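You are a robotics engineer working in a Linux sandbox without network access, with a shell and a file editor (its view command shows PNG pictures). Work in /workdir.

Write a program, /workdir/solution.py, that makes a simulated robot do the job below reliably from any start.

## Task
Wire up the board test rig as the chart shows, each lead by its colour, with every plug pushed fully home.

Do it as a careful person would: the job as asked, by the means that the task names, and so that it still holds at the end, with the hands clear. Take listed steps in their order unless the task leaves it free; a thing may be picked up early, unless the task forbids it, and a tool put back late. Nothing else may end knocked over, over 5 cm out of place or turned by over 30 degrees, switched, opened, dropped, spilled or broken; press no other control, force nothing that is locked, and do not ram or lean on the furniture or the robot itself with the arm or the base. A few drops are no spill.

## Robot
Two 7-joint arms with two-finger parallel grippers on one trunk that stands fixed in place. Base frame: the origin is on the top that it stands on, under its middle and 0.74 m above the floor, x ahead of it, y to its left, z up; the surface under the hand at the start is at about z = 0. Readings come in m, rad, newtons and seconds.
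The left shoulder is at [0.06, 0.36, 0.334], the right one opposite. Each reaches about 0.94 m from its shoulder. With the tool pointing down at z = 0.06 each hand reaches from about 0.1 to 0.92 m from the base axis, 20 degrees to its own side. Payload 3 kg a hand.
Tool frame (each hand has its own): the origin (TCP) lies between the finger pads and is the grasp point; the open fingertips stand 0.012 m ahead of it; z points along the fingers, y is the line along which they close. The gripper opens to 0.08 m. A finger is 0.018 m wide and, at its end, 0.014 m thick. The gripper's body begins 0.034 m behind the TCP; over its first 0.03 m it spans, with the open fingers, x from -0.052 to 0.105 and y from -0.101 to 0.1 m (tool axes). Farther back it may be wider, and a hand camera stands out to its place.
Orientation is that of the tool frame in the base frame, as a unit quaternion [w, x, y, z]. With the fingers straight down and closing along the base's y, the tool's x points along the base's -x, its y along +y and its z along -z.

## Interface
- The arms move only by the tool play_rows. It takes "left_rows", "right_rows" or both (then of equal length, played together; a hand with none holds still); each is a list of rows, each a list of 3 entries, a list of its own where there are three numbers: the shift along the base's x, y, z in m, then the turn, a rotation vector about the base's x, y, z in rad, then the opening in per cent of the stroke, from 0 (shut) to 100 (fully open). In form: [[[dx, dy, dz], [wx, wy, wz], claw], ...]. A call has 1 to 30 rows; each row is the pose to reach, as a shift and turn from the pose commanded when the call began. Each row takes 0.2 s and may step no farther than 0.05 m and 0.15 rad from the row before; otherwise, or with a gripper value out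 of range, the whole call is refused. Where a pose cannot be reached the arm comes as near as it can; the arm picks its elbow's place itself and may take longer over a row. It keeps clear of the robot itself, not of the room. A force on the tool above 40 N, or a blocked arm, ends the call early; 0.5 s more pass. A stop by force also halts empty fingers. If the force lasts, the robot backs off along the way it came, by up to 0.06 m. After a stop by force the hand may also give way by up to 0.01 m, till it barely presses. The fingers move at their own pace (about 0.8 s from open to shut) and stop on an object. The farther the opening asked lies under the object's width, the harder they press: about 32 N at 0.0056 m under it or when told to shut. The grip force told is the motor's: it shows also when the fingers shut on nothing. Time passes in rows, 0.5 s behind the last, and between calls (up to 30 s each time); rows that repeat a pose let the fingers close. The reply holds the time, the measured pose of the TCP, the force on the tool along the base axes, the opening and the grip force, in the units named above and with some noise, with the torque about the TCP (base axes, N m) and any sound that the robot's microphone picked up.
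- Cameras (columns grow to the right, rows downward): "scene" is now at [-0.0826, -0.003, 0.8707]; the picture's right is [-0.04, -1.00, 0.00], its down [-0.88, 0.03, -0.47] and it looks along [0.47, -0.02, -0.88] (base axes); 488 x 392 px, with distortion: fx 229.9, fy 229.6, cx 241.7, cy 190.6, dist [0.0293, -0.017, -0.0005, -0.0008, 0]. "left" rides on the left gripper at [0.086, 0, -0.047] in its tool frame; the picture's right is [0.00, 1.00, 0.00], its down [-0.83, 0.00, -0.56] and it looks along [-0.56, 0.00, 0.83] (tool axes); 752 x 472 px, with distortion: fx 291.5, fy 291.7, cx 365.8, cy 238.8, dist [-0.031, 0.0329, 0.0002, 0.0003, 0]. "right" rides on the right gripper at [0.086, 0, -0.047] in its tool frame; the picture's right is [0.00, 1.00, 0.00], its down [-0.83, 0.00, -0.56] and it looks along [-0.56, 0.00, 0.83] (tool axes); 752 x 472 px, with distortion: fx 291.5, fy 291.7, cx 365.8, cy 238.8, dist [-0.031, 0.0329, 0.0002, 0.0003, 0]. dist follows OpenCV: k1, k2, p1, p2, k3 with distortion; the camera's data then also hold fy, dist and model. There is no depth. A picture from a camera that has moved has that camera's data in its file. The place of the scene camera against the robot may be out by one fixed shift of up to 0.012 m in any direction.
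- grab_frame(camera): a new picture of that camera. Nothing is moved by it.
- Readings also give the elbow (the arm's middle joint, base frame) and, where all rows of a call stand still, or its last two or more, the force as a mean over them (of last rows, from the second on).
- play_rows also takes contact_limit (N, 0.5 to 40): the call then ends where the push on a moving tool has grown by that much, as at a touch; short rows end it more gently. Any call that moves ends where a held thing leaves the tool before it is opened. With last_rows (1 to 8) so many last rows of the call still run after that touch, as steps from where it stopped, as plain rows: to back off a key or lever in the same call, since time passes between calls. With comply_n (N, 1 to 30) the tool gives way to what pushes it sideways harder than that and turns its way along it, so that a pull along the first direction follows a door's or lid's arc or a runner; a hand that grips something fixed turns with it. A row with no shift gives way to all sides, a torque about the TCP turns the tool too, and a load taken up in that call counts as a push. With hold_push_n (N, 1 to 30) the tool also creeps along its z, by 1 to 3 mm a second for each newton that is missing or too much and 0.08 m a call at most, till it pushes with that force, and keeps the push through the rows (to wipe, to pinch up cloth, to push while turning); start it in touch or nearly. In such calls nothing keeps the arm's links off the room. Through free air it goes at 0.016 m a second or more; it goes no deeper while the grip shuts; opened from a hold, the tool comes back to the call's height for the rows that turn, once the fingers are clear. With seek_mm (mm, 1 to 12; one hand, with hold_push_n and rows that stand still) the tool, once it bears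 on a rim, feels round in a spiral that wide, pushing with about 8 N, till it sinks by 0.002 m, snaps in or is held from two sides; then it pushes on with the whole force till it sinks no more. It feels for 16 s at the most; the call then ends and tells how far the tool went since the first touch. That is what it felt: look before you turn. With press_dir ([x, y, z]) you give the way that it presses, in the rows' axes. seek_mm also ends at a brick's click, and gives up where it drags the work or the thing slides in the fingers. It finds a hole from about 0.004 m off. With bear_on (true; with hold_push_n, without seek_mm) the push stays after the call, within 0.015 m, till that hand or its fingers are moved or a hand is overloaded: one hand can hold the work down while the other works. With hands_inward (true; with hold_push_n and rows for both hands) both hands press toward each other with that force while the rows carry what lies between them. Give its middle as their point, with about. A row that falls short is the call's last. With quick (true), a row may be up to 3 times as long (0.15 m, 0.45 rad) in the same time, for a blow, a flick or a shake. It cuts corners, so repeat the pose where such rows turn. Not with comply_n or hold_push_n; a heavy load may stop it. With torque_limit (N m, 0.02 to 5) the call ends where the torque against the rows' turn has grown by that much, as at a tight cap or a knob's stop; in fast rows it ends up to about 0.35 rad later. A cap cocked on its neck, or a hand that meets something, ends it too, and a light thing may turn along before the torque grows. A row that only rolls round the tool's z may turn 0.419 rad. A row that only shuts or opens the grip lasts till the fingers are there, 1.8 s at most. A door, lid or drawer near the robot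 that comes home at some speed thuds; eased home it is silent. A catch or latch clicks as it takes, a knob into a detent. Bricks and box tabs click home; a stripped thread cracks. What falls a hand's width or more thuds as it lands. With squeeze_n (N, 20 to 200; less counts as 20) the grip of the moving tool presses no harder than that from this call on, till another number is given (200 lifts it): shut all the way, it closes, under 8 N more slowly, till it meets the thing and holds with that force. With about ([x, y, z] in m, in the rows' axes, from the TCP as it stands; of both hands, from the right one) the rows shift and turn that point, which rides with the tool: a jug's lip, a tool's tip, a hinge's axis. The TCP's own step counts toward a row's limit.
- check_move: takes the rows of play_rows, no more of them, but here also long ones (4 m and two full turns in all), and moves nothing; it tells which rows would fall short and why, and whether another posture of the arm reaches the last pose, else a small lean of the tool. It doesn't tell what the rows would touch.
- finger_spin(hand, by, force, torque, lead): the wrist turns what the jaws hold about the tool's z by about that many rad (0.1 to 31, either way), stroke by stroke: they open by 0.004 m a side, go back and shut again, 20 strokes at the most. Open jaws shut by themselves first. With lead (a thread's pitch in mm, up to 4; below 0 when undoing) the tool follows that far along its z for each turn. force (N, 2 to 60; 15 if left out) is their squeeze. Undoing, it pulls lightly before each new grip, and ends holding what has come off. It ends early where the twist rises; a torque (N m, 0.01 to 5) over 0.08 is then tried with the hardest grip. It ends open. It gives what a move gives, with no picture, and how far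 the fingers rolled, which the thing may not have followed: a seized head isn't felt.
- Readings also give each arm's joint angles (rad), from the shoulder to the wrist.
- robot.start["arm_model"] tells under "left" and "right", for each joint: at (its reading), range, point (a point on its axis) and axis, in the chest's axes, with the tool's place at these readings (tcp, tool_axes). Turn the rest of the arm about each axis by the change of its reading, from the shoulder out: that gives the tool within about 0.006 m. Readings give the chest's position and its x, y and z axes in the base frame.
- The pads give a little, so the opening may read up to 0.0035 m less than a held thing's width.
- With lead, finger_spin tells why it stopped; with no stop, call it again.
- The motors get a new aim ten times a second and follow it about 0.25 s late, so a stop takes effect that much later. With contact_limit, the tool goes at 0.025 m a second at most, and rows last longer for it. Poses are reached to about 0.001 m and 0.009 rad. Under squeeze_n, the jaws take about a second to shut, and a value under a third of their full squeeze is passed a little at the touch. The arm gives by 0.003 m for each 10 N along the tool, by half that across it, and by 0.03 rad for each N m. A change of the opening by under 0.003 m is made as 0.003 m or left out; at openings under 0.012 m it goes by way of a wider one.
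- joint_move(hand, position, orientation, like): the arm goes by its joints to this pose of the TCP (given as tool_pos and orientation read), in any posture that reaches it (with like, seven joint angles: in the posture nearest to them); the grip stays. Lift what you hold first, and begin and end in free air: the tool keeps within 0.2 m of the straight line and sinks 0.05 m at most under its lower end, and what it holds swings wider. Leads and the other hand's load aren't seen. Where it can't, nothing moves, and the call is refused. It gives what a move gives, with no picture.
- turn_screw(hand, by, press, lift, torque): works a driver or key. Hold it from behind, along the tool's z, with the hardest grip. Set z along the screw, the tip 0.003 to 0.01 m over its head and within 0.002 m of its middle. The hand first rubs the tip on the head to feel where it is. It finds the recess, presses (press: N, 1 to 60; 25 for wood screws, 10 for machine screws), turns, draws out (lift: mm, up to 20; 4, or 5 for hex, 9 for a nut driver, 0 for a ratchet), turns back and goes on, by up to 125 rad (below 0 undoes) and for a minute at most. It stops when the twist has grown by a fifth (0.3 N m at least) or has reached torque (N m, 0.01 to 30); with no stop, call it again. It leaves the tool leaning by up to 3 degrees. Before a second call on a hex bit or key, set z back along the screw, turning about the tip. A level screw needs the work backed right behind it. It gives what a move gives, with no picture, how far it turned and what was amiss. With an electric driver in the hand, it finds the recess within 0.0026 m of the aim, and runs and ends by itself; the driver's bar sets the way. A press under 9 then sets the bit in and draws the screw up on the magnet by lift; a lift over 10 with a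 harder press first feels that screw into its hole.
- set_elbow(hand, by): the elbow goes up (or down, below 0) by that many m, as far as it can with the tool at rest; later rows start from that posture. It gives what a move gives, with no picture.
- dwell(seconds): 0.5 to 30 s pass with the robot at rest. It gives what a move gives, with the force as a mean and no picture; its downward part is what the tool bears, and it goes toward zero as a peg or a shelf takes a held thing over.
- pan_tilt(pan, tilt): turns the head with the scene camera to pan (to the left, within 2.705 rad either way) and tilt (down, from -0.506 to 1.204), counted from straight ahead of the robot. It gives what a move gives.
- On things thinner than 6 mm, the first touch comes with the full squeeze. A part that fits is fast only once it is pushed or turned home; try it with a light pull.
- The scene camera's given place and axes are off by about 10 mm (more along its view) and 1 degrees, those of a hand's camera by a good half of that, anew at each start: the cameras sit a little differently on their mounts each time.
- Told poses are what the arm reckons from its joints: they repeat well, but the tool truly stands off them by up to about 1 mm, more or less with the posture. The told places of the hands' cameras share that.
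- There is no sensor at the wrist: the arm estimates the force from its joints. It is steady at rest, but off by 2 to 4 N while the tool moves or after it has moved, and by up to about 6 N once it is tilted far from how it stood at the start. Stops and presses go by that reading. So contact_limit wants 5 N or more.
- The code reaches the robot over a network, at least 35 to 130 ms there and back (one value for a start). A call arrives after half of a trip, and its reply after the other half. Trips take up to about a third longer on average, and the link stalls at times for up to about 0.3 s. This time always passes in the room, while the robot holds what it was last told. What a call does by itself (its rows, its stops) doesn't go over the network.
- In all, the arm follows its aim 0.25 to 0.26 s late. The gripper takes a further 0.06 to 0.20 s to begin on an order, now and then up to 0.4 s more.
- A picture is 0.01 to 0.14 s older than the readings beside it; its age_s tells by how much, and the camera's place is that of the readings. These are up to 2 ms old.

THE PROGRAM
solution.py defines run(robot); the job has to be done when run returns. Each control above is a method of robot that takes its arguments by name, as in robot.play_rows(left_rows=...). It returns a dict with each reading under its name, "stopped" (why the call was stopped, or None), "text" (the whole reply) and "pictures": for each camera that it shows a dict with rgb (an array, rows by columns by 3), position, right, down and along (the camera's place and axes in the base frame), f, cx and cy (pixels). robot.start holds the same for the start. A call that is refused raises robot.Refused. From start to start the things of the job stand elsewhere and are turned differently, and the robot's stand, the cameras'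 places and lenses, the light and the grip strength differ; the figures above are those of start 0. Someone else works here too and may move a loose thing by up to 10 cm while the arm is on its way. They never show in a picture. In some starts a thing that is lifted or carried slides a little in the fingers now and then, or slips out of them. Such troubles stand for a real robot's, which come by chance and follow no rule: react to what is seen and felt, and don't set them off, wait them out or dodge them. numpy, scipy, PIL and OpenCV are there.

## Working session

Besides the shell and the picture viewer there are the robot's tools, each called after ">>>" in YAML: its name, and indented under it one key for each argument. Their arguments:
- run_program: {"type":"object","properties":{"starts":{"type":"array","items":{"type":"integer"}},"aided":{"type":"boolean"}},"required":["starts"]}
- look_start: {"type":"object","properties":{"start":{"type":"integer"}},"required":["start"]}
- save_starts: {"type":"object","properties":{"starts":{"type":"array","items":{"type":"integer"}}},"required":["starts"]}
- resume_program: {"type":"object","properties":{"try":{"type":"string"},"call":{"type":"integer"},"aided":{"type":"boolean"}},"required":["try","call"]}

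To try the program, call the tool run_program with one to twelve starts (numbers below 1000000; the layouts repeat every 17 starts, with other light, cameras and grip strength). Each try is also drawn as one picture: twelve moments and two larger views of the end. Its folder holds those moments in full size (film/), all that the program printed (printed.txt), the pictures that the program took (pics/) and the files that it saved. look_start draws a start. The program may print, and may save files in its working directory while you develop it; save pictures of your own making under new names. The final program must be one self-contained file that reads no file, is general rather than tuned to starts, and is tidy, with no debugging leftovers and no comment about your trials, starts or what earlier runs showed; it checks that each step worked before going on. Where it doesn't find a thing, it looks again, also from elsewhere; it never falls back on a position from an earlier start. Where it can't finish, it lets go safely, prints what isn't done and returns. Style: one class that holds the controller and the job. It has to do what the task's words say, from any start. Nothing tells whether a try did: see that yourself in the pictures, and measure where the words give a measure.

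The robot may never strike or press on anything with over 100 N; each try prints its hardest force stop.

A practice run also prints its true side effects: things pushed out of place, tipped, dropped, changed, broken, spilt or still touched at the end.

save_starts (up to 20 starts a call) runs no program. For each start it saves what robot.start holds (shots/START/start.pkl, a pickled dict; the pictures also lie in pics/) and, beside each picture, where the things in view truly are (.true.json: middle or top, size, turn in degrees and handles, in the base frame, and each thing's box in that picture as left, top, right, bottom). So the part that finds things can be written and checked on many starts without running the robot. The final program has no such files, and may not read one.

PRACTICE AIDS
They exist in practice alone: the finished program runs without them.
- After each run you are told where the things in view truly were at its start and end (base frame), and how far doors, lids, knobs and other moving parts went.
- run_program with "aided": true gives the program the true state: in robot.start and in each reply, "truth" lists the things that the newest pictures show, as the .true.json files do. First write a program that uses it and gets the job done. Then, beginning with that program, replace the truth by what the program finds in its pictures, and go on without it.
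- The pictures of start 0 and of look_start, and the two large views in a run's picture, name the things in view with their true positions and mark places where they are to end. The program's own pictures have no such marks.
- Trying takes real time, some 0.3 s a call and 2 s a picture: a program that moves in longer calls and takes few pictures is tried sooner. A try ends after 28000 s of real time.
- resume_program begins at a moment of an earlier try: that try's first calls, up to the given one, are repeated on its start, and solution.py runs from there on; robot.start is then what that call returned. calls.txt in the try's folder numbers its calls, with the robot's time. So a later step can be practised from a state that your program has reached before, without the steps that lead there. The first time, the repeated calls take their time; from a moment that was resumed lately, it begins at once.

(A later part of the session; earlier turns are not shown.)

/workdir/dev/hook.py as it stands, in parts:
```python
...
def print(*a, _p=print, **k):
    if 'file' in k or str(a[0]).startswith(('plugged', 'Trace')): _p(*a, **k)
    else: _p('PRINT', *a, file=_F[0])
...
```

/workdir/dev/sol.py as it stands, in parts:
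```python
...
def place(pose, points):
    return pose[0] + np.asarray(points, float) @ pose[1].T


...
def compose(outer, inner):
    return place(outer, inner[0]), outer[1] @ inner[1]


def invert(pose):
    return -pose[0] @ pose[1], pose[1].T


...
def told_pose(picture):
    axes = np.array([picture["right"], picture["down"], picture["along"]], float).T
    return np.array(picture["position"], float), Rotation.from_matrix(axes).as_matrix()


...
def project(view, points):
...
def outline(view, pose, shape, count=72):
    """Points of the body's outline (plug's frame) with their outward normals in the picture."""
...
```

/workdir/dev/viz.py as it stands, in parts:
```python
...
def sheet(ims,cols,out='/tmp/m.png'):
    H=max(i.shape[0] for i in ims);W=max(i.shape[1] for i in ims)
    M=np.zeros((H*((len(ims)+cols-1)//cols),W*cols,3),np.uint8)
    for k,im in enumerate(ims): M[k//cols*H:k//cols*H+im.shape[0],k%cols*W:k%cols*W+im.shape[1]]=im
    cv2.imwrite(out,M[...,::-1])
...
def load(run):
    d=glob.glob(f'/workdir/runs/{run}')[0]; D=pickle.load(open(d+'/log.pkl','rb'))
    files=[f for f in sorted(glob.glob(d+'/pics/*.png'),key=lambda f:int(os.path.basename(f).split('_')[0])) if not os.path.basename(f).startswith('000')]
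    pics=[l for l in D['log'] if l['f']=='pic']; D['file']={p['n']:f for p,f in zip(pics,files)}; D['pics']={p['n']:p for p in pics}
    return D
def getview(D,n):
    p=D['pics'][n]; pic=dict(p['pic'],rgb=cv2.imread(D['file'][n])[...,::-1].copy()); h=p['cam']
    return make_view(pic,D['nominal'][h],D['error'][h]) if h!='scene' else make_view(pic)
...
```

```bash
cd /workdir; awk '/   #147 /,/   #226 /' runs/026_start48/notes.txt | grep -v '^left_\|^right_' | cut -c1-230
```

```text
   #147 PIC
= look_down <green [287.9 -60.1   6. ] yaw -34 c1.92> <green [309.9 -24.9   5.2] yaw -29 c1.92> <yellow [ 341.6 -147.     4.8] yaw -28 c1.98> <yellow [ 361.1 -109.8    4.9] yaw -28 c1.96> <white [ 322.6 -243.2    5.1] yaw -16 c1.8
= locate <green [287.9 -60.1   6. ] yaw -34 c1.92> <green [309.9 -24.9   5.2] yaw -29 c1.92> <yellow [ 341.6 -147.     4.8] yaw -28 c1.98> <yellow [ 361.1 -109.8    4.9] yaw -28 c1.96> <white [ 322.6 -243.2    5.1] yaw -16 c1.81> 
> carry_out (PLUG r <white [ 322.6 -243.2    5.1] yaw -16 c1.81> >flash unit USB <at [-21.   0.] yaw 0.0 tilt 0.25 b0 l0 h0> land None cost -0.4)
> approach (<white [ 322.6 -243.2    5.1] yaw -16 c1.81>, <at [-21.   0.] yaw 0.0 tilt 0.25 b0 l0 h0>)
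   #148 joint r t294  -> [ 344.2 -241.8  141.3] F [ 1.2 -0.8  0.4] g20.2 q [ 2.5  0.8 -1.8  2.9  1.1  0.8 -0.2]   
   #149 joint r t297  -> [ 330.6 -241.8  138.1] F [ 1.3 -0.7 -2. ] g20.2 q [ 2.3 -0.3 -1.6  2.7  2.3 -0.6 -1.4]   
   #150 joint r t299  -> [ 315.7 -241.9  134.9] F [ 0.6 -0.9 -1.7] g20.2 q [ 1.5 -0.  -0.7  2.7  2.5 -0.4 -1.5]   
   #151 play_ r t301 [  0.1   0.6 -73.8] -> [ 316.5 -241.1   61. ] F [-0.9 -1.1 -0.1] g25.2 q    
   #152 PIC
= fit [ 336.  -247.1    5.1] e[ -0.    0.1 -16.1] -> [ 336.8 -247.3    5.2] e[ -0.5  -1.6 -15.9] 54/65
   #153 play_ r t302 [  0.1  -0.5 -26.6] -> [ 316.  -241.2   34.3] F [-0.4 -1.1 -0.4] g25.2 q    
= approach [ 316.6 -241.6   15.1] e[180.   14.3 164.1]
  truth [(array([ 405., -190.,   40.]), 0.0, 90), (array([ 321., -243.,    5.]), -16.0, 90)]
> flatten (<white [ 322.6 -243.2    5.1] yaw -16 c1.81>, <at [-21.   0.] yaw 0.0 tilt 0.25 b0 l0 h0>, [ 316.6 -241.6   15.1] e[180.   14.3 164.1])
   #154 play_ r t304 [  0.6  -0.4 -14.7] -> [ 316.7 -241.3   20.2] F [ 0.4 -1.6 -0.5] g25.2 q    
   #155 play_ r t306 [0. 0. 0.] -> [ 316.7 -241.2   20.2] F [ 0.5 -1.6 -0.4] g14.8 q    
   #156 play_ r t308 [ 0.   0.  -8.1] -> [ 316.6 -241.3   18.7] F [ 1.5 -1.7 21.3] g14.8 q    
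   #157 play_ r t309 [0.  0.  6.6] -> [ 316.6 -241.2   18.7] F [ 0.2 -1.6  2.6] g14.8 q    
   #158 play_ r t311 [0. 0. 0.] -> [ 316.6 -241.1   18.7] F [ 0.5 -1.5 -0.1] g24.9 q    
= flatten False
   #159 play_ r t312 [ 0.  -0.5 -3.6] -> [ 316.7 -242.3   15.1] F [ 1.1 -1.3  0.1] g25.1 q    
   #160 play_ r t314 [0. 0. 0.] -> [ 316.7 -242.3   15. ] F [ 1.1 -1.3  0.2] g14.8 q    
   #161 play_ r t318 [ 0.  0. 80.] -> [ 316.5 -242.5   94.8] F [ 1.  -1.9 -3.1] g14.8 q [ 1.3  0.1 -0.5  2.7  2.4 -0.2 -1.3]   
> aim (<white [ 322.6 -243.2    5.1] yaw -16 c1.81>, flash unit USB, [-17.9   0.   14.8] e[-179.9  -14.2  180. ])
   #162 play_ r t321 [ 26.5 -63.9   0.1] -> [ 342.9 -305.8   95.3] F [-0.6  0.1 -1. ] g14.8 q [ 1.4  0.1 -0.9  2.8  2.1 -0.1 -1.5]   
   #163 play_ r t323 [ 13.4 -32.5  -0.3] -> [ 356.  -338.    94.1] F [-0.4  0.1 -0.8] g14.8 q [ 1.4  0.1 -0.9  2.9  2.  -0.1 -1.6]   
   #164 play_ r t324 [ 23.3  -0.2 -16.1] -> [ 380.3 -338.7   78.5] F [-1.  -0.5  0. ] g14.8 q    
   #165 PIC
= socket_offset [ 0.  -0.3 -0.1]
= aim [ 421.3 -356.4   39.9] e[0.  0.  0.2]
  truth [(array([ 405., -190.,   40.]), 0.0, 90), (array([ 396., -339.,   69.]), 0.0, 92)]
> enter (_, [ 421.3 -356.4   39.9] e[0.  0.  0.2], [-17.9   0.   14.8] e[-179.9  -14.2  180. ])
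   #166 play_ r t325 [  2.  -17.8  -4.6] -> [ 380.5 -357.    73.4] F [-2.8  0.  -0.9] g14.8 q    
   #167 play_ r t326 [  3.8   0.5 -23.5] -> [ 383.1 -357.5   50.2] F [-9.2 -2.1  1.5] g14.8 q    
   #168 play_ r t328 [ 3.2  1.  -0.3] -> [ 383.9 -357.2   49.2] F [-16.2  -4.3  -1.8] g14.8 q    
   #169 play_ r t330 [10.5  0.   0. ] -> [ 397.3 -355.8   49.6] F [-8.7 -0.6 -2.7] g15.1 q    
= enter [-16190.  -4260.  -1790.]
> level (_, [ 421.3 -356.4   39.9] e[0.  0.  0.2], [-17.9   0.   14.8] e[-179.9  -14.2  180. ], [-16190.  -4260.  -1790.])
> push_home (_, [ 421.3 -356.4   39.9] e[0.  0.  0.2], [-17.9   0.   14.8] e[-179.9  -14.2  180. ], [-16190.  -4260.  -1790.])
   #170 play_ r t332 [ 4.1  1.1 -0.3] -> [ 399.8 -355.2   49.2] F [-11.1  -1.   -0.8] g15.1 q    
   #171 play_ r t334 [1.6 1.  0.3] -> [ 401.1 -354.9   48.9] F [-14.8  -2.6  -3.6] g15.1 q    
   #172 play_ r t335 [ 1.5  0.5 -0.5] -> [ 402.5 -354.4   48.8] F [-15.8  -3.6  -3.8] g15.3 q    
   #173 play_ r t337 [ 1.5  0.2 -0.6] -> [ 404.2 -354.7   48.1] F [-14.6  -2.   -2.5] g15.3 q    
   #174 play_ r t338 [ 1.5  0.7 -0.2] -> [ 405.  -353.8   48.5] F [-15.7  -2.7  -0.7] g15.4 q    
   #175 play_ r t339 [0.2 0.5 0.3] -> [ 405.  -353.5   48.7] F [-17.2  -4.3  -2.7] g15.4 q    
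!! push_home RuntimeError('the plug does not snap home')
!! carry_out RuntimeError('the plug does not snap home')
PRINT Trouble: the plug does not snap home
> let_go ()
   #176 play_ r t343 [-70.7  -0.2   2. ] -> [ 339.2 -351.4   50.9] F [ 2.3 -0.6 -1.8] g15.4 q    
   #177 play_ r t345 [ 0.   0.  44.1] -> [ 339.1 -351.7   95. ] F [ 0.2 -1.1 -1.9] g15.4 q [ 1.5  0.  -1.1  2.9  2.2 -0.1 -1.8]   
> lay_down (PLUG r <white [ 322.6 -243.2    5.1] yaw -16 c1.81> >flash unit USB <at [-21.   0.] yaw 0.0 tilt 0.25 b0 l0 h0> land None cost -0.4)
= laying_pose (0.130, [ 324.  -243.2   15.1] e[180.   14.3 180. ])
   #178 play_ r t349 [-10.1  72.3   0. ] -> [ 328.4 -279.5   94.7] F [-0.3 -1.9 -2.7] g15.3 q [ 1.6  0.1 -0.9  2.8  2.3 -0.1 -1.7]   
   #179 play_ r t351 [-4.4 36.3  0.3] -> [ 324.2 -242.5   95.1] F [ 0.  -1.7 -2.1] g15.3 q [ 1.5  0.1 -0.7  2.8  2.3 -0.1 -1.5]   
   #180 play_ r t352 [ -0.2  -0.7 -40. ] -> [ 324.1 -242.9   54.9] F [-0.3 -0.6 -0.3] g15.3 q    
   #181 play_ r t354 [ -0.1  -0.3 -39.8] -> [ 324.5 -243.8   40.7] F [ 0.2 -0.6  0.3] g15.3 q   STOP stopped in row 5 (right hand): the force on the tool changed by as much as was asked; the commanded pose now lies on the row's li
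   #182 play_ r t356 [0. 0. 0.] -> [ 324.  -243.6   40.1] F [-0.  -0.7 -0.5] g24.4 q    
   #183 play_ r t364 [  0.    0.  209.9] -> [ 324.4 -242.8  224.9] F [ 0.3 -1.2 -1.7] g24.4 q [ 0.7 -0.3 -0.1  2.6  2.9 -0.6 -2.3]   
   #184 play_ r t365 [ 0.   0.  25.1] -> [ 324.1 -243.7  226.5] F [ 0.3 -1.5 -1.9] g24.4 q [ 0.7 -0.3 -0.1  2.6  2.9 -0.6 -2.3]   
> reseat (white, flash unit USB)
   #185 joint r t369  -> [ 350.6 -266.4  211. ] F [ 0.3  0.4 -0.6] g24.4 q [-0.2 -0.8  0.7  3.   0.7  0.7 -0.1]   
   #186 joint r t370  -> [ 376.9 -289.1  195.5] F [-0.9  0.8  0.2] g24.4 q [ 0.1 -0.5  0.1  2.9  0.1  0.7  0.1]   
   #187 joint r t372  -> [ 429.7 -333.3  164.8] F [ 0.5 -0.2 -1. ] g24.4 q [ 0.5 -0.1 -0.4  2.7 -0.   0.8  0.1]   
   #188 joint r t374  -> [ 456.4 -356.   150.5] F [-0.6 -0.1 -1.6] g24.4 q [ 0.9  0.1 -0.9  2.5  0.1  1.  -0.1]   
   #189 PIC
= look_down <yellow [ 341.8 -148.1    5.2] yaw -28 c1.73> <blue [ 336.  -462.1    5.3] yaw -21 c1.99> <blue [ 342.5 -412.9    4.4] yaw -7 c1.94>
= plug_at_socket None
   #190 joint r t377  -> [ 456.3 -325.5  150.2] F [-0.8 -1.  -1. ] g24.4 q [ 0.9  0.1 -0.8  2.5  0.1  1.  -0. ]   
   #191 PIC
= look_down <yellow [ 341.7 -147.4    5.1] yaw -27 c1.93> <yellow [ 361.1 -109.6    4.8] yaw -26 c1.90> <blue [ 336.4 -461.6    5.4] yaw -21 c1.97> <blue [ 343.1 -411.9    5.4] yaw -7 c1.94>
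= plug_at_socket None
   #192 joint r t380  -> [ 456.7 -345.2  150.2] F [-1.3  0.  -1.5] g24.4 q [ 1.1  0.1 -1.1  2.5  0.1  1.  -0.1]   
   #193 joint r t381  -> [ 456.3 -386.   150.3] F [-0.5 -2.1 -3.1] g24.4 q [ 1.4  0.5 -1.4  2.5  0.5  1.1 -0.5]   
   #194 PIC
= look_down <blue [ 336.  -462.2    5.2] yaw -21 c1.97> <blue [ 342.7 -412.7    4.9] yaw -6 c1.90>
= plug_at_socket None
> locate (white)
   #195 joint r t385  -> [ 394.8 -163.7  188.4] F [-1.  -0.3 -1.2] g24.4 q [ 2.1  0.7 -1.7  2.5  0.8  1.3 -0.2]   
   #196 joint r t386  -> [344.7  21.8 221.3] F [ 0.  -1.3 -1.8] g24.4 q [ 2.2  0.5 -1.5  2.2  0.8  1.3  0.3]   
   #197 joint r t388  -> [314.6 132.8 239.8] F [ 0.5 -1.  -1.4] g24.4 q [ 2.   0.5 -1.1  2.   0.7  1.3  0.6]   
   #198 PIC
= look_down <black [284.2 137.8   5.2] yaw 34 c1.86> <black [260.7 172.7   5.1] yaw 34 c1.86> <red [384.   36.5   5.8] yaw 20 c1.98> <red [368.6  75.7   5.7] yaw 16 c1.92> <green [310.6 -23.4   6. ] yaw -31 c1.96> <green [288.9 -5
   #199 joint r t392  -> [314.5  55.7 239.7] F [-0.9  0.  -1.9] g24.4 q [ 2.3  0.5 -1.5  2.2  0.8  1.4  0.4]   
   #200 joint r t393  -> [315.6 -97.8 239.6] F [ 1.2 -0.9 -1.5] g24.4 q [ 2.5  0.9 -1.9  2.5  0.9  1.6 -0. ]   
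   #201 joint r t395  -> [ 315.8 -291.1  240.3] F [-0.2 -0.2 -2.1] g24.4 q [ 2.3  1.  -2.1  2.8  0.7  1.5 -0.4]   
   #202 joint r t396  -> [ 316.2 -367.6  239.6] F [ 0.8  0.2 -1.2] g24.4 q [ 2.1  1.1 -2.1  2.8  0.7  1.5 -0.7]   
   #203 PIC
= look_down <green [287.  -58.5   5.5] yaw -34 c1.93> <yellow [ 341.2 -146.8    5.3] yaw -29 c1.98> <yellow [ 360.8 -109.5    5.3] yaw -28 c1.96> <white [ 372.5 -204.2    4.5] yaw 58 c1.23> <blue [ 336.3 -462.1    5.8] yaw -20 c1.
   #204 joint r t400  -> [ 382.5 -231.5  164.7] F [ 0.  -1.1 -1.5] g24.4 q [ 2.   1.  -1.7  2.6  1.   1.4 -0.4]   
   #205 joint r t401  -> [ 396.3 -204.4  149.5] F [-0.7 -2.2 -0.8] g24.4 q [ 2.   0.9 -1.6  2.5  1.   1.4 -0.4]   
   #206 PIC
= look_down <green [288.  -60.    6.5] yaw -35 c1.94> <green [310.1 -24.8   5.4] yaw -29 c1.92> <yellow [ 361.3 -109.6    5. ] yaw -28 c1.96> <yellow [ 341.8 -146.8    5.2] yaw -28 c1.96> <white [ 372.5 -209.7    4.5] yaw 55 c1.16
= locate <green [288.  -60.    6.5] yaw -35 c1.94> <green [310.1 -24.8   5.4] yaw -29 c1.92> <yellow [ 361.3 -109.6    5. ] yaw -28 c1.96> <yellow [ 341.8 -146.8    5.2] yaw -28 c1.96> <white [ 372.5 -209.7    4.5] yaw 55 c1.16> <
> carry_out (PLUG r <white [ 372.5 -209.7    4.5] yaw 55 c1.16> >flash unit USB <at [-21.   0.] yaw -0.6 tilt 0.38 b0 l0 h135> land None cost 5.3)
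> approach (<white [ 372.5 -209.7    4.5] yaw 55 c1.16>, <at [-21.   0.] yaw -0.6 tilt 0.38 b0 l0 h135>)
   #207 joint r t406  -> [ 377.7 -211.5  139.5] F [ 0.6 -1.  -0.5] g24.4 q [ 2.4  0.8 -1.7  2.8  1.3  0.8 -0.7]   
   #208 joint r t407  -> [ 368.7 -215.   135.2] F [ 0.5 -1.  -0.7] g24.4 q [ 2.5  0.8 -1.6  2.9  1.8  0.5 -1.1]   
   #209 play_ r t409 [ -0.1  -0.4 -73.5] -> [ 368.4 -216.2   61.7] F [-1.3 -1.1  0.8] g0.0 q    
   #210 PIC
= fit [ 380.5 -198.2    4.5] e[-0.7  0.1 55.4] -> [ 381.3 -197.4    5.9] e[-7.3  1.5 54.7] 42/64
= sweep_start [-7.5 -0.   0. ]
   #211 play_ r t410 [-6.7  1.7 -0.7] -> [ 361.3 -214.2   60.4] F [ 1.6 -0.9 -0.6] g0.0 q    
   #212 play_ r t412 [  0.4  -0.3 -31.4] -> [ 361.8 -215.1   30.9] F [-0.8 -0.4  0.1] g0.0 q   STOP stopped in row 7 (right hand): the force on the tool changed by as much as was asked; the commanded pose now lies on the row's lin
   #213 play_ r t413 [ 7.4  0.6 -1.9] -> [ 366.7 -214.9   31.4] F [-1.1 -1.5  1.6] g0.0 q   STOP stopped in row 2 (right hand): the force on the tool changed by as much as was asked; the commanded pose now lies on the row's lin 
   #214 play_ r t415 [0. 0. 0.] -> [ 366.7 -213.6   29.8] F [-0.4 -1.8 -0.4] g40.7 q    
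= approach [ 369.2 -214.5   15.7] e[-180.    21.5 -159.7]
  truth [(array([ 405., -190.,   40.]), 0.0, 91), (array([ 369., -211.,    8.]), 56.0, 90)]
> flatten (<white [ 372.5 -209.7    4.5] yaw 55 c1.16>, <at [-21.   0.] yaw -0.6 tilt 0.38 b0 l0 h135>, [ 369.2 -214.5   15.7] e[-180.    21.5 -159.7])
   #215 play_ r t417 [ 2.5 -0.9 -9.6] -> [ 368.9 -215.1   20.9] F [-0.9  0.3 -0.8] g40.7 q    
   #216 play_ r t419 [0. 0. 0.] -> [ 369.3 -215.2   20.7] F [-0.9  0.1 -0.8] g9.4 q    
   #217 play_ r t421 [ 0.   0.  -8.2] -> [ 369.4 -215.5   20.3] F [-1.2  3.  24.9] g9.2 q    
   #218 play_ r t422 [0.  0.  7.8] -> [ 369.4 -215.5   20.3] F [-1.3  0.1  2.7] g9.2 q    
   #219 play_ r t424 [0. 0. 0.] -> [ 369.5 -215.5   19.3] F [-0.8 -0.7 -0.2] g40.3 q    
= flatten False
   #220 play_ r t425 [-0.3  1.  -3.6] -> [ 368.5 -214.2   16.4] F [-0.8 -0.7 -0.7] g40.3 q    
   #221 play_ r t427 [0. 0. 0.] -> [ 368.5 -214.1   16.4] F [-0.6 -0.7 -0.5] g9.2 q    
!! carry_out RuntimeError('the plug is not between the fingers')
PRINT Trouble: the plug is not between the fingers
> let_go ()
   #222 play_ r t428 [0. 0. 0.] -> [ 368.5 -214.1   16.4] F [-0.5 -0.8 -0.4] g9.2 q    
   #223 play_ r t429 [0. 0. 0.] -> [ 368.5 -214.1   16.4] F [-0.5 -0.9 -0.8] g18.2 q    
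   #224 play_ r t439 [  0.    0.  233.6] -> [ 368.5 -214.2  250.1] F [-0.4 -0.4 -1.5] g18.2 q [ 2.7  1.2 -2.1  3.   1.3  1.  -0.7]   
> locate (white)
   #225 joint r t441  -> [ 396.2 -209.8  149.8] F [-0.6 -1.3 -1. ] g18.2 q [ 2.   0.8 -1.6  2.5  0.9  1.3 -0.3]   
   #226 PIC
```

```bash
cd /workdir; awk '/   #130 /,/   #147 /' runs/026_start21/notes.txt | cut -c1-420; tail -48 runs/026_start21/notes.txt | head -5;  awk '/   #1629 /,/   #1640 /' runs/026_start21/notes.txt | cut -c1-300; cat src/c_kin.py
```

```text
   #130 play_ l t246 [0.  0.  6.4] -> [282.3 115.   19.3] F [-1.1 -1.  -0.7] g10.9 q    
   #131 play_ l t247 [0. 0. 0.] -> [282.3 115.   19.3] F [-0.9 -1.  -1. ] g29.9 q    
= flatten False
   #132 play_ l t248 [-0.4  0.  -0.5] -> [282.3 115.   19.3] F [-0.9 -1.1 -1. ] g29.9 q    
   #133 play_ l t250 [0. 0. 0.] -> [282.1 115.2  19.5] F [-0.2 -0.8  0.4] g10.7 q    
   #134 play_ l t254 [ 0.   0.  75.5] -> [281.9 114.9  94.2] F [ 0.4  0.6 -1.6] g10.7 q [ 2.3  0.4 -1.   2.7  2.5 -0.1 -1.3]   
> aim (<red [284.8 111.5   7.5] yaw -30 c1.91>, supply +, [-13.6   0.2  21. ] e[-179.4  -24.4  179.7])
   #135 play_ l t258 [23.  76.   1.4] -> [304.6 191.2  95.3] F [-1.1 -1.8 -1.1] g10.7 q [ 2.4  0.4 -1.2  2.8  2.4  0.  -1.3]   
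   #136 play_ l t262 [23.3 75.6  1.8] -> [326.2 258.7  97.5] F [1.5 0.2 0.5] g10.7 q [ 2.5  0.8 -1.4  3.   2.2  0.4 -1. ]   
   #137 REFUSED joint_move it found no way there; nothing moved [327.9 266.8  97.1] [ 2.3  0.4 -1.5  2.9  2.5  0.1 -1.7]
   #138 play_ l t263 [ 1.7  8.1 -0.4] -> [326.2 258.5  97.5] F [1.5 0.1 0.5] g10.7 q    
!! aim RuntimeError('the arm fell short of its goal')
!! carry_out RuntimeError('the arm fell short of its goal')
PRINT Trouble: the arm fell short of its goal
> let_go ()
> lay_down (PLUG l <red [284.8 111.5   7.5] yaw -30 c1.91> >supply + <at [-21.   0.] yaw 0.4 tilt 0.43 b0 l78 h0> land None cost 0.9)
= laying_pose (0.747, [323.8 153.4  17. ] e[180.   24.4 180. ])
   #139 play_ l t266 [ -1.6 -70.   -1.7] -> [323.7 188.1  95.4] F [-0.5  1.5 -2.7] g10.7 q [ 2.4  0.6 -1.2  2.9  2.1  0.2 -0.8]   
   #140 play_ l t268 [  0.1 -34.7  -0.4] -> [323.7 153.8  94.7] F [ 0.3 -0.3 -3.1] g10.7 q [ 2.3  0.5 -1.1  2.8  1.9  0.  -0.6]   
   #141 play_ l t269 [  0.1  -0.4 -37.7] -> [324.9 153.6  56.7] F [-1.5 -2.6  0.8] g10.7 q    
   #142 play_ l t272 [ -1.1  -0.2 -39.7] -> [322.7 152.8  19.3] F [-1.7 -2.1  4.3] g10.7 q    
   #143 play_ l t274 [0. 0. 0.] -> [322.7 153.   19.3] F [-0.5 -1.  -0.3] g19.8 q    
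   #144 play_ l t283 [  0.    0.  230.7] -> [322.9 152.9 248.9] F [ 0.4 -1.2 -0.9] g19.8 q [ 0.3 -0.2  0.6  2.5  2.8 -0.6 -1.9]   
> locate (red)
   #145 REFUSED joint_move it found no way there; nothing moved [335.1 153.  232.4] [-0.  -0.8  0.9  2.9  0.7  0.7  0.2]
   #146 play_ l t285 [ 12.2   0.1 -16.5] -> [329.3 153.2 239.5] F [-0.6 -0.1 -1.7] g19.8 q    
!! locate RuntimeError('the arm fell short of its goal')
PRINT Trouble: the arm fell short of its goal
> let_go ()
   #147 play_ l t286 [ 0.   0.  10.5] -> [330.3 153.6 242.3] F [ 0.4 -1.  -1.1] g19.8 q [ 0.2 -0.2  0.7  2.5  2.9 -0.6 -2.1]   
= plug_at_socket <black [405.  288.8  39.7] yaw 1 c0.97 out 1.9>
   #1651 joint l t3386  -> [456.  232.6 150.3] F [ 0.6  0.4 -2.1] g20.8 q [ 1.7  0.9 -1.5  2.4  0.9  1.4 -0.4]   
   #1652 PIC
= look_down 
= plug_at_socket <red [407.3 232.9  40.2] yaw -1 c0.94 out -0.4>
   #1629 play_ l t3346 [19.7 68.5  0.6] -> [292.4 137.2  95.9] F [-1.6  0.2 -2. ] g12.0 q [ 2.4  0.4 -1.2  2.7  2.5  0.  -1.5]   
   #1630 play_ l t3350 [19.1 68.6  0.6] -> [311.6 206.2  96.4] F [-1.2 -0.4 -1.8] g12.0 q [ 2.4  0.4 -1.3  2.9  2.4  0.1 -1.5]   
   #1631 play_ l t3354 [19.6 68.1  0.6] -> [328.7 266.3  97.2] F [-1.9 -0.5 -4.5] g12.0 q [ 2.5  0.8 -1.4  3.   2.2  0.5 -1. ]   
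   #1632 REFUSED joint_move it found no way there; nothing moved [331.2 274.3  97. ] [ 2.2  0.4 -1.5  2.9  2.5  0.1 -1.8]
   #1633 play_ l t3355 [ 2.5  8.  -0.2] -> [331.6 274.2  97. ] F [-2.  -0.9 -3.6] g12.0 q    
   #1634 play_ l t3356 [19.3 68.6  0.6] -> [332.  277.4  96.9] F [-2.5 -1.  -3. ] g12.0 q [ 2.4  0.8 -1.4  3.   2.2  0.5 -1.1]   
   #1635 joint l t3358  -> [351.3 343.1  97.8] F [ 0.4 -1.3 -1.4] g12.0 q [ 2.   0.3 -1.6  2.9  2.4  0.2 -1.9]   
   #1636 play_ l t3359 [ 22.6  -0.3 -17.2] -> [373.4 342.4  80.5] F [-1.1 -3.2 -1.5] g12.0 q    
   #1637 PIC
= socket_offset [0. 0. 0.]
= aim [420.9 360.8  40. ] e[ 0.  0. -0.]
  truth [(array([408., 233.,  40.]), 0.0, 90), (array([384., 343.,  69.]), 0.0, 90)]
> enter (_, [420.9 360.8  40. ] e[ 0.  0. -0.], [-14.   -0.1  20.1] e[ 179.7  -24.2 -179.9])
   #1638 play_ l t3360 [ 3.5 18.5 -3.9] -> [376.6 360.7  76.6] F [-1.6 -2.3 -2. ] g12.0 q    
   #1639 play_ l t3361 [  2.3   0.2 -24. ] -> [379.1 360.9  52.7] F [-0.1 -0.1 -2.7] g12.0 q    
   #1640 play_ l t3363 [ 1.8 -0.  -0.1] -> [381.  361.2  52.5] F [ 0.8 -0.9 -3. ] g12.0 q    

# ---------------------------------------------------------------- the arms

def arm_model(told, chest):
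    """An arm's joints; the last one's range is cut short, so that each turn of the hand is reached one way only."""
    axes, ranges = np.array(told["axis"]), np.array(told["range"])
    ranges[6] = np.clip(ranges[6], -3.0, 3.0)
    return SimpleNamespace(
        at=np.array(told["at"]), range=ranges, point=np.array(told["point"]) + chest,
        axis=axes / np.linalg.norm(axes, axis=1, keepdims=True),
        tool=(np.array(told["tcp"]) + chest, np.array(told["tool_axes"]).T))


def turns(axis, angles):
    return turn(np.outer(angles, axis))


def forward(arm, angles):
    """For each row of joint angles: the tool's position and rotation, and the joints' points and axes."""
    rotation, shift = np.tile(np.eye(3), (len(angles), 1, 1)), np.zeros((len(angles), 3))
    points, axes = [], []
    for point, axis, angle in zip(arm.point, arm.axis, (angles - arm.at).T):
        points.append(rotation @ point + shift)
        axes.append(rotation @ axis)
        rotation = rotation @ turns(axis, angle)
        shift = points[-1] - rotation @ point
    return rotation @ arm.tool[0] + shift, rotation @ arm.tool[1], np.stack(points, 1), np.stack(axes, 1)


def angle_about(axis, start, end):
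    start, end = (v - np.outer(v @ axis, axis) for v in (np.atleast_2d(start), np.atleast_2d(end)))
    return np.arctan2(np.cross(start, end) @ axis, np.sum(start * end, 1))


def two_turns(a, b, start, end, branch):
    """The angles about a and about b that carry start to end, b turning first; NaN where there are none."""
    cosine, normal = a @ b, np.cross(a, b)
    along_a = (cosine * (start @ b) - end @ a) / (cosine ** 2 - 1)
    along_b = (cosine * (end @ a) - start @ b) / (cosine ** 2 - 1)
    rest = np.sum(start * start, -1) - along_a ** 2 - along_b ** 2 - 2 * along_a * along_b * cosine
    rest = branch * np.sqrt(np.where(rest >= 0, rest, np.nan) / (normal @ normal))
    between = np.outer(along_a, a) + np.outer(along_b, b) + np.outer(rest, normal)
    return angle_about(a, between, end), angle_about(b, start, between)


def postures(arm, pose, count):
    """Joint angles that reach a pose: every solution for count settings of the last joint."""
    axis, point = arm.axis, arm.point
    whole = compose(pose, invert(arm.tool))
    last = np.linspace(*arm.range[6], count) - arm.at[6]
    wrist_turn = whole[1] @ turns(axis[6], -last)
    shoulder = np.einsum("nji,j->ni", wrist_turn, point[0] - place(whole, point[6])) + point[6] - point[4]
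    forearm, upper_arm = point[4] - point[3], point[0] - point[3]
    cosine = ((forearm @ forearm + upper_arm @ upper_arm - np.sum(shoulder ** 2, 1))
              / (2 * np.linalg.norm(forearm) * np.linalg.norm(upper_arm)))
    straight = angle_about(axis[3], forearm, upper_arm)[0]
    elbow = straight - np.arccos(np.clip(cosine, -1, 1)) * np.sign(straight)
    elbow_turn = turns(axis[3], elbow)
    bent = np.einsum("nji,j->ni", elbow_turn, upper_arm) - forearm
    solutions = []
    for wrist_branch, shoulder_branch in itertools.product((1, -1), repeat=2):
        fifth, sixth = two_turns(axis[4], axis[5], shoulder, bent, wrist_branch)
        real = np.isfinite(fifth) & (np.abs(cosine) < 1)
        fifth, sixth = np.nan_to_num([fifth, sixth])
        upper = wrist_turn @ (elbow_turn @ turns(axis[4], fifth) @ turns(axis[5], sixth)).swapaxes(1, 2)
        first, second = np.nan_to_num(two_turns(axis[0], axis[1], axis[2], upper @ axis[2], shoulder_branch))
        roll = (turns(axis[0], first) @ turns(axis[1], second)).swapaxes(1, 2) @ upper
        third = angle_about(axis[2], axis[3], roll @ axis[3])
        solutions.append(np.c_[first, second, third, elbow, fifth, sixth, last][real] + arm.at)
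    middle = arm.range.mean(1)
    angles = (np.vstack(solutions) - middle + np.pi) % (2 * np.pi) - np.pi + middle
    return angles[((angles > arm.range[:, 0]) & (angles < arm.range[:, 1])).all(1)]


def inward(arm):
    """1 or -1: the direction along y in which the other arm stands."""
    return -np.sign(arm.point[0, 1])


def strain(arm, angles):
    """How awkward postures are: near joint limits, a singularity, the mast or the other arm, or elbow out or low."""
    def over(amount):
        return np.maximum(amount, 0) ** 2

    tool, rotation, points, axes = forward(arm, angles)
    corners = tool[:, None] + HAND_CORNERS @ rotation.swapaxes(1, 2)
    margin = np.minimum(angles - arm.range[:, 0], arm.range[:, 1] - angles)
    jacobian = np.concatenate([np.cross(axes, tool[:, None] - points), 0.3 * axes], 2)
    shoulder, elbow, wrist = arm.point[0], points[:, 3], points[:, 5]
    outward = -inward(arm) * elbow[:, 1]
    other = np.array([shoulder, shoulder + [0.03, 0, 0.33], PARK * [1, -inward(arm), 1] + [-0.15, 0, 0.1]]) * [1, -1, 1]
    return ((20 * over(0.4 - margin) + 200 * over(0.15 - margin)).sum(1)
            + 300 * over(0.1 - np.linalg.svd(jacobian, compute_uv=False)[:, -1])
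            + 3000 * over(outward - 0.35) + 100 * over(0.45 - elbow[:, 2]) + 2000 * over(0.03 - outward)
            + 3000 * over(0.19 - segment_distance(elbow, *MAST))
            + sum(3000 * over(0.22 - segment_distance(wrist, *link)) for link in zip(other, other[1:]))
            + sum(5000 * over(0.18 - segment_distance(corners, base * [1, 1, 0], base)).sum(1)
                  for base in (shoulder, other[0]))
            + 5000 * over(0.11 - segment_distance(corners, *MAST)).sum(1)
            + 600 * over(inward(arm) * tool[:, 1] - 0.17)
            + 1000 * over(0.3 - outward) * (tool[:, 2] > PARK[2] - 0.01)
            + 3 * over(np.abs(angles[:, 0] - 1.6) - 0.4) + 100 * over(-angles[:, 1]) + 0.5 * np.maximum(-angles[:, 4], 0))


def least_strain(arm, pose):
    angles = postures(arm, pose, 60)
    return strain(arm, angles).min() if len(angles) else np.inf


def poses_between(start, goal):
    shift, swing = goal[0] - start[0], turn_between(start[1], goal[1])
    count = int(max(2, np.linalg.norm(shift) / 0.04, np.linalg.norm(swing) / 0.15)) + 1
    return [(start[0] + shift * k / count, turn(swing * k / count) @ start[1]) for k in range(count + 1)]


def plan_path(arm, angles, corners, onward, tolerance, stride):
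    """Poses with joint angles that lead along straight lines through corners in easy postures, or None.

    The last posture is one from which the arm can go on smoothly to the pose onward, if there is one.
    The poses are at most stride short steps apart.
    """
    poses, ends = corners[:1], []
    for start, goal in zip(corners, corners[1:]):
        poses += poses_between(start, goal)[1:]
        ends.append(len(poses) - 1)
    poses += poses_between(corners[-1], onward)[1:] if onward else []
    choices, links, totals = [angles[None]], [], np.zeros(1)
    for k in range(1, len(poses)):
        options = postures(arm, poses[k], 240)
        if not len(options):
            return None
        change = np.sum((options[:, None] - choices[-1]) ** 2, 2)
        sums = totals + (0.5 * change + 0.3 * change ** 2) * (20 if k > ends[-1] or len(ends) > 1 else 1)
        totals = sums.min(1) + strain(arm, options) * (2 if k in (ends[-1], len(poses) - 1) else 0.3)
        choices.append(options)
        links.append(sums.argmin(1))
    index, path = totals.argmin(), [angles] * len(poses)
    for k in range(len(poses) - 1, 0, -1):
        path[k], index = choices[k][index], links[k - 1][index]

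    def keeps_to_line(i, j):
        shares = np.linspace(0, 1, 9)[:, None]
        positions, rotations, _, _ = forward(arm, path[i] + shares * (path[j] - path[i]))
        wanted = turn(shares * turn_between(poses[i][1], poses[j][1])) @ poses[i][1]
        astray = Rotation.from_matrix(rotations @ wanted.swapaxes(1, 2)).magnitude().max()
        return max(segment_distance(positions, poses[i][0], poses[j][0]).max(), astray / 10) < tolerance

    stops = [0]
    for end in ends:
        while stops[-1] < end:
            i = stops[-1]
            stops.append(next((j for j in range(min(end, i + stride), i + 1, -1) if keeps_to_line(i, j)), i + 1))
    return [(poses[k], path[k]) for k in stops[1:]]
```

```bash
cd /workdir; cat > dev/t72.py <<'E'
from viz import *
import sys
# held plug at aim: true offset from the expected hold
rows=[]
for d in sorted(glob.glob('/workdir/runs/0[12]*')):
    run=os.path.basename(d)
    if int(run[:3])<13 or not os.path.exists(d+'/log.pkl'): continue
    D=pickle.load(open(d+'/log.pkl','rb')); pics={l['n']:l for l in D['log'] if l['f']=='pic'}
    for l in D['log']:
        if l['f']!='aim': continue
        plug,name,hold=l['args']; n=max(k for k in pics if k<=l['n']); p=pics[n]
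        if not p['truth'] or l['n']-n>0: continue
        tool=compose(told_pose(p['pic']),invert(D['nominal'][p['cam']])); pose=compose(tool,hold)
        c=place(pose,[(plug.shape.pin-0.028)/2-0.005,0,0])
        ts=[t for t in p['truth'] if t['name']==plug.colour+' test plug' and np.linalg.norm(np.array(t['centre'])-c)<0.022]
        if not ts: rows.append((run,n,plug.colour,None)); continue
        t=ts[0]; rows.append((run,n,plug.colour,np.r_[(np.array(t['centre'])-c)*1000,t['tilt']-90]))
pickle.dump(rows,open('/tmp/holds.pkl','wb'))
A=np.array([r[3] for r in rows if r[3] is not None]); print(len(rows),len(A),np.median(A,0),np.percentile(np.abs(A-np.median(A,0)),[68,90],axis=0))
for r in rows:
    if r[3] is not None and (np.abs(r[3]-np.median(A,0))>[3.2,2.5,2.5,7]).any(): print(*r)
E
cd dev; python3 t72.py
```

```text
292 262 [-0.4 -0.1  0.2  0. ] [[1.6 0.5 0.5 0. ]
 [3.4 0.8 1.4 4. ]]
014_start5 70 white [ 1.2 -0.4  1.   9. ]
015_start1 225 white [ 4.6 -0.  -0.1  0. ]
015_start1 486 green [ -4.5  -0.5   4.1 -20. ]
015_start1 798 green [ 11.8   3.2   3.9 -18. ]
015_start12 810 black [ 4.4 -0.   4.2  1. ]
015_start12 1013 green [ 3.5 -0.2 -0.3  0. ]
015_start2 490 black [ 5.1 -0.9 -0.5  0. ]
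015_start3 534 green [ 3.6 -0.3  1.   4. ]
015_start3 581 green [ 3.   0.9  0.2 -1. ]
015_start3 748 black [ 4.3 -0.3  0.3 -1. ]
016_start24 518 blue [-5.1  0.2 -0.6  0. ]
016_start29 518 black [-4.2  0.3  1.9 -7. ]
017_start18 271 yellow [ -3.2  -0.6   3.1 -11. ]
017_start18 313 yellow [ -1.8  -0.2   3.9 -16. ]
017_start41 579 yellow [3.9 0.3 1.  0. ]
017_start41 727 blue [ -1.    0.6   2.9 -13. ]
017_start41 785 blue [ -1.7   0.6   3.2 -18. ]
017_start48 204 white [ 3.  -0.2  0.1  0. ]
017_start48 323 green [  0.1  -0.2  10.8 -35. ]
017_start48 374 green [4.9 0.7 1.4 0. ]
018_start51 408 yellow [-2.5 -0.7  2.1 -8. ]
018_start58 523 yellow [-3.6 -0.1  1.9 -9. ]
018_start58 656 black [-3.9 -0.4  0.   0. ]
021_start51 76 white [  1.1  -0.1   3.3 -11. ]
022_start31 190 white [ 1.1  0.3  7.  23. ]
022_start31 252 white [ 0.6 -0.2  6.6 23. ]
022_start31 309 white [ 2.5  0.   6.8 22. ]
022_start31 601 black [-4.1  0.3  1.6  3. ]
022_start31 993 white [-2.4  0.2  2.  12. ]
022_start35 209 red [4.1 1.  0.4 0. ]
022_start35 350 yellow [ 3.7  0.2  1.1 -1. ]
022_start63 519 green [-3.1 -0.   2.2 -9. ]
026_start19 345 green [ 5.6 -0.2  0.4  2. ]
026_start21 676 yellow [-4.2  0.2 -2.9 12. ]
026_start21 896 black [-3.8  0.3  0.4  0. ]
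026_start23 195 red [8.1 0.3 0.2 0. ]
026_start23 728 white [3.4 0.4 0.1 0. ]
026_start23 771 white [-4.2 -0.4  0.3 -3. ]
026_start48 165 white [ 9.2 -0.8  0.9  2. ]
026_start48 583 black [-5.6 -0.7  2.2  7. ]
026_start48 625 black [ 3.2 -0.1  1.4  0. ]
026_start48 728 red [-4.5 -0.8  0.6  0. ]
```

```bash
cd /workdir; cat > dev/t73.py <<'E'
from viz import *
import sys
cases=[('026_start48',165),('026_start48',None),('026_start23',195),('026_start23',771),('026_start48',583),('026_start21',896),('026_start19',345),('026_start21',676),('022_start31',993),('017_start18',313),('022_start35',209),('015_start2',490)]
ims=[]
for run,n in cases:
    D=load(run)
    l=[l for l in D['log'] if l['f']=='aim' and (n is None or l['n']==n)][0]; plug,name,hold=l['args']; v=getview(D,l['n'])
    pose=compose(v.tool,hold); c=project(v,place(pose,[-0.016,0,0])); k=2.2; S=330
    M=np.array([[-k,0,S/2+k*c[0]],[0,-k,S/2+k*c[1]]]); a=cv2.warpAffine(v.rgb,M,(S,S),flags=cv2.INTER_CUBIC); a=np.clip(a*(120/max(np.median(v.rgb),40)),0,255).astype(np.uint8)
    pts,_=outline(v,pose,plug.shape)
    for p in np.r_[project(v,place(pose,pts)),project(v,place(pose,[[plug.shape.pin,0,0]]))]:
        q=M@np.r_[p,1]; cv2.circle(a,(int(q[0]*8),int(q[1]*8)),6,(0,255,255),-1,cv2.LINE_AA,3)
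    r=[r for r in pickle.load(open('/tmp/holds.pkl','rb')) if r[0]==run and r[1]==l['n']][0]
    cv2.putText(a,f'{run[-2:]} {l["n"]} {r[3]}',(2,12),0,0.45,(255,0,255),1); ims.append(a)
sheet(ims,4)
E
cd dev; python3 t73.py
```

```text
(no output)
```

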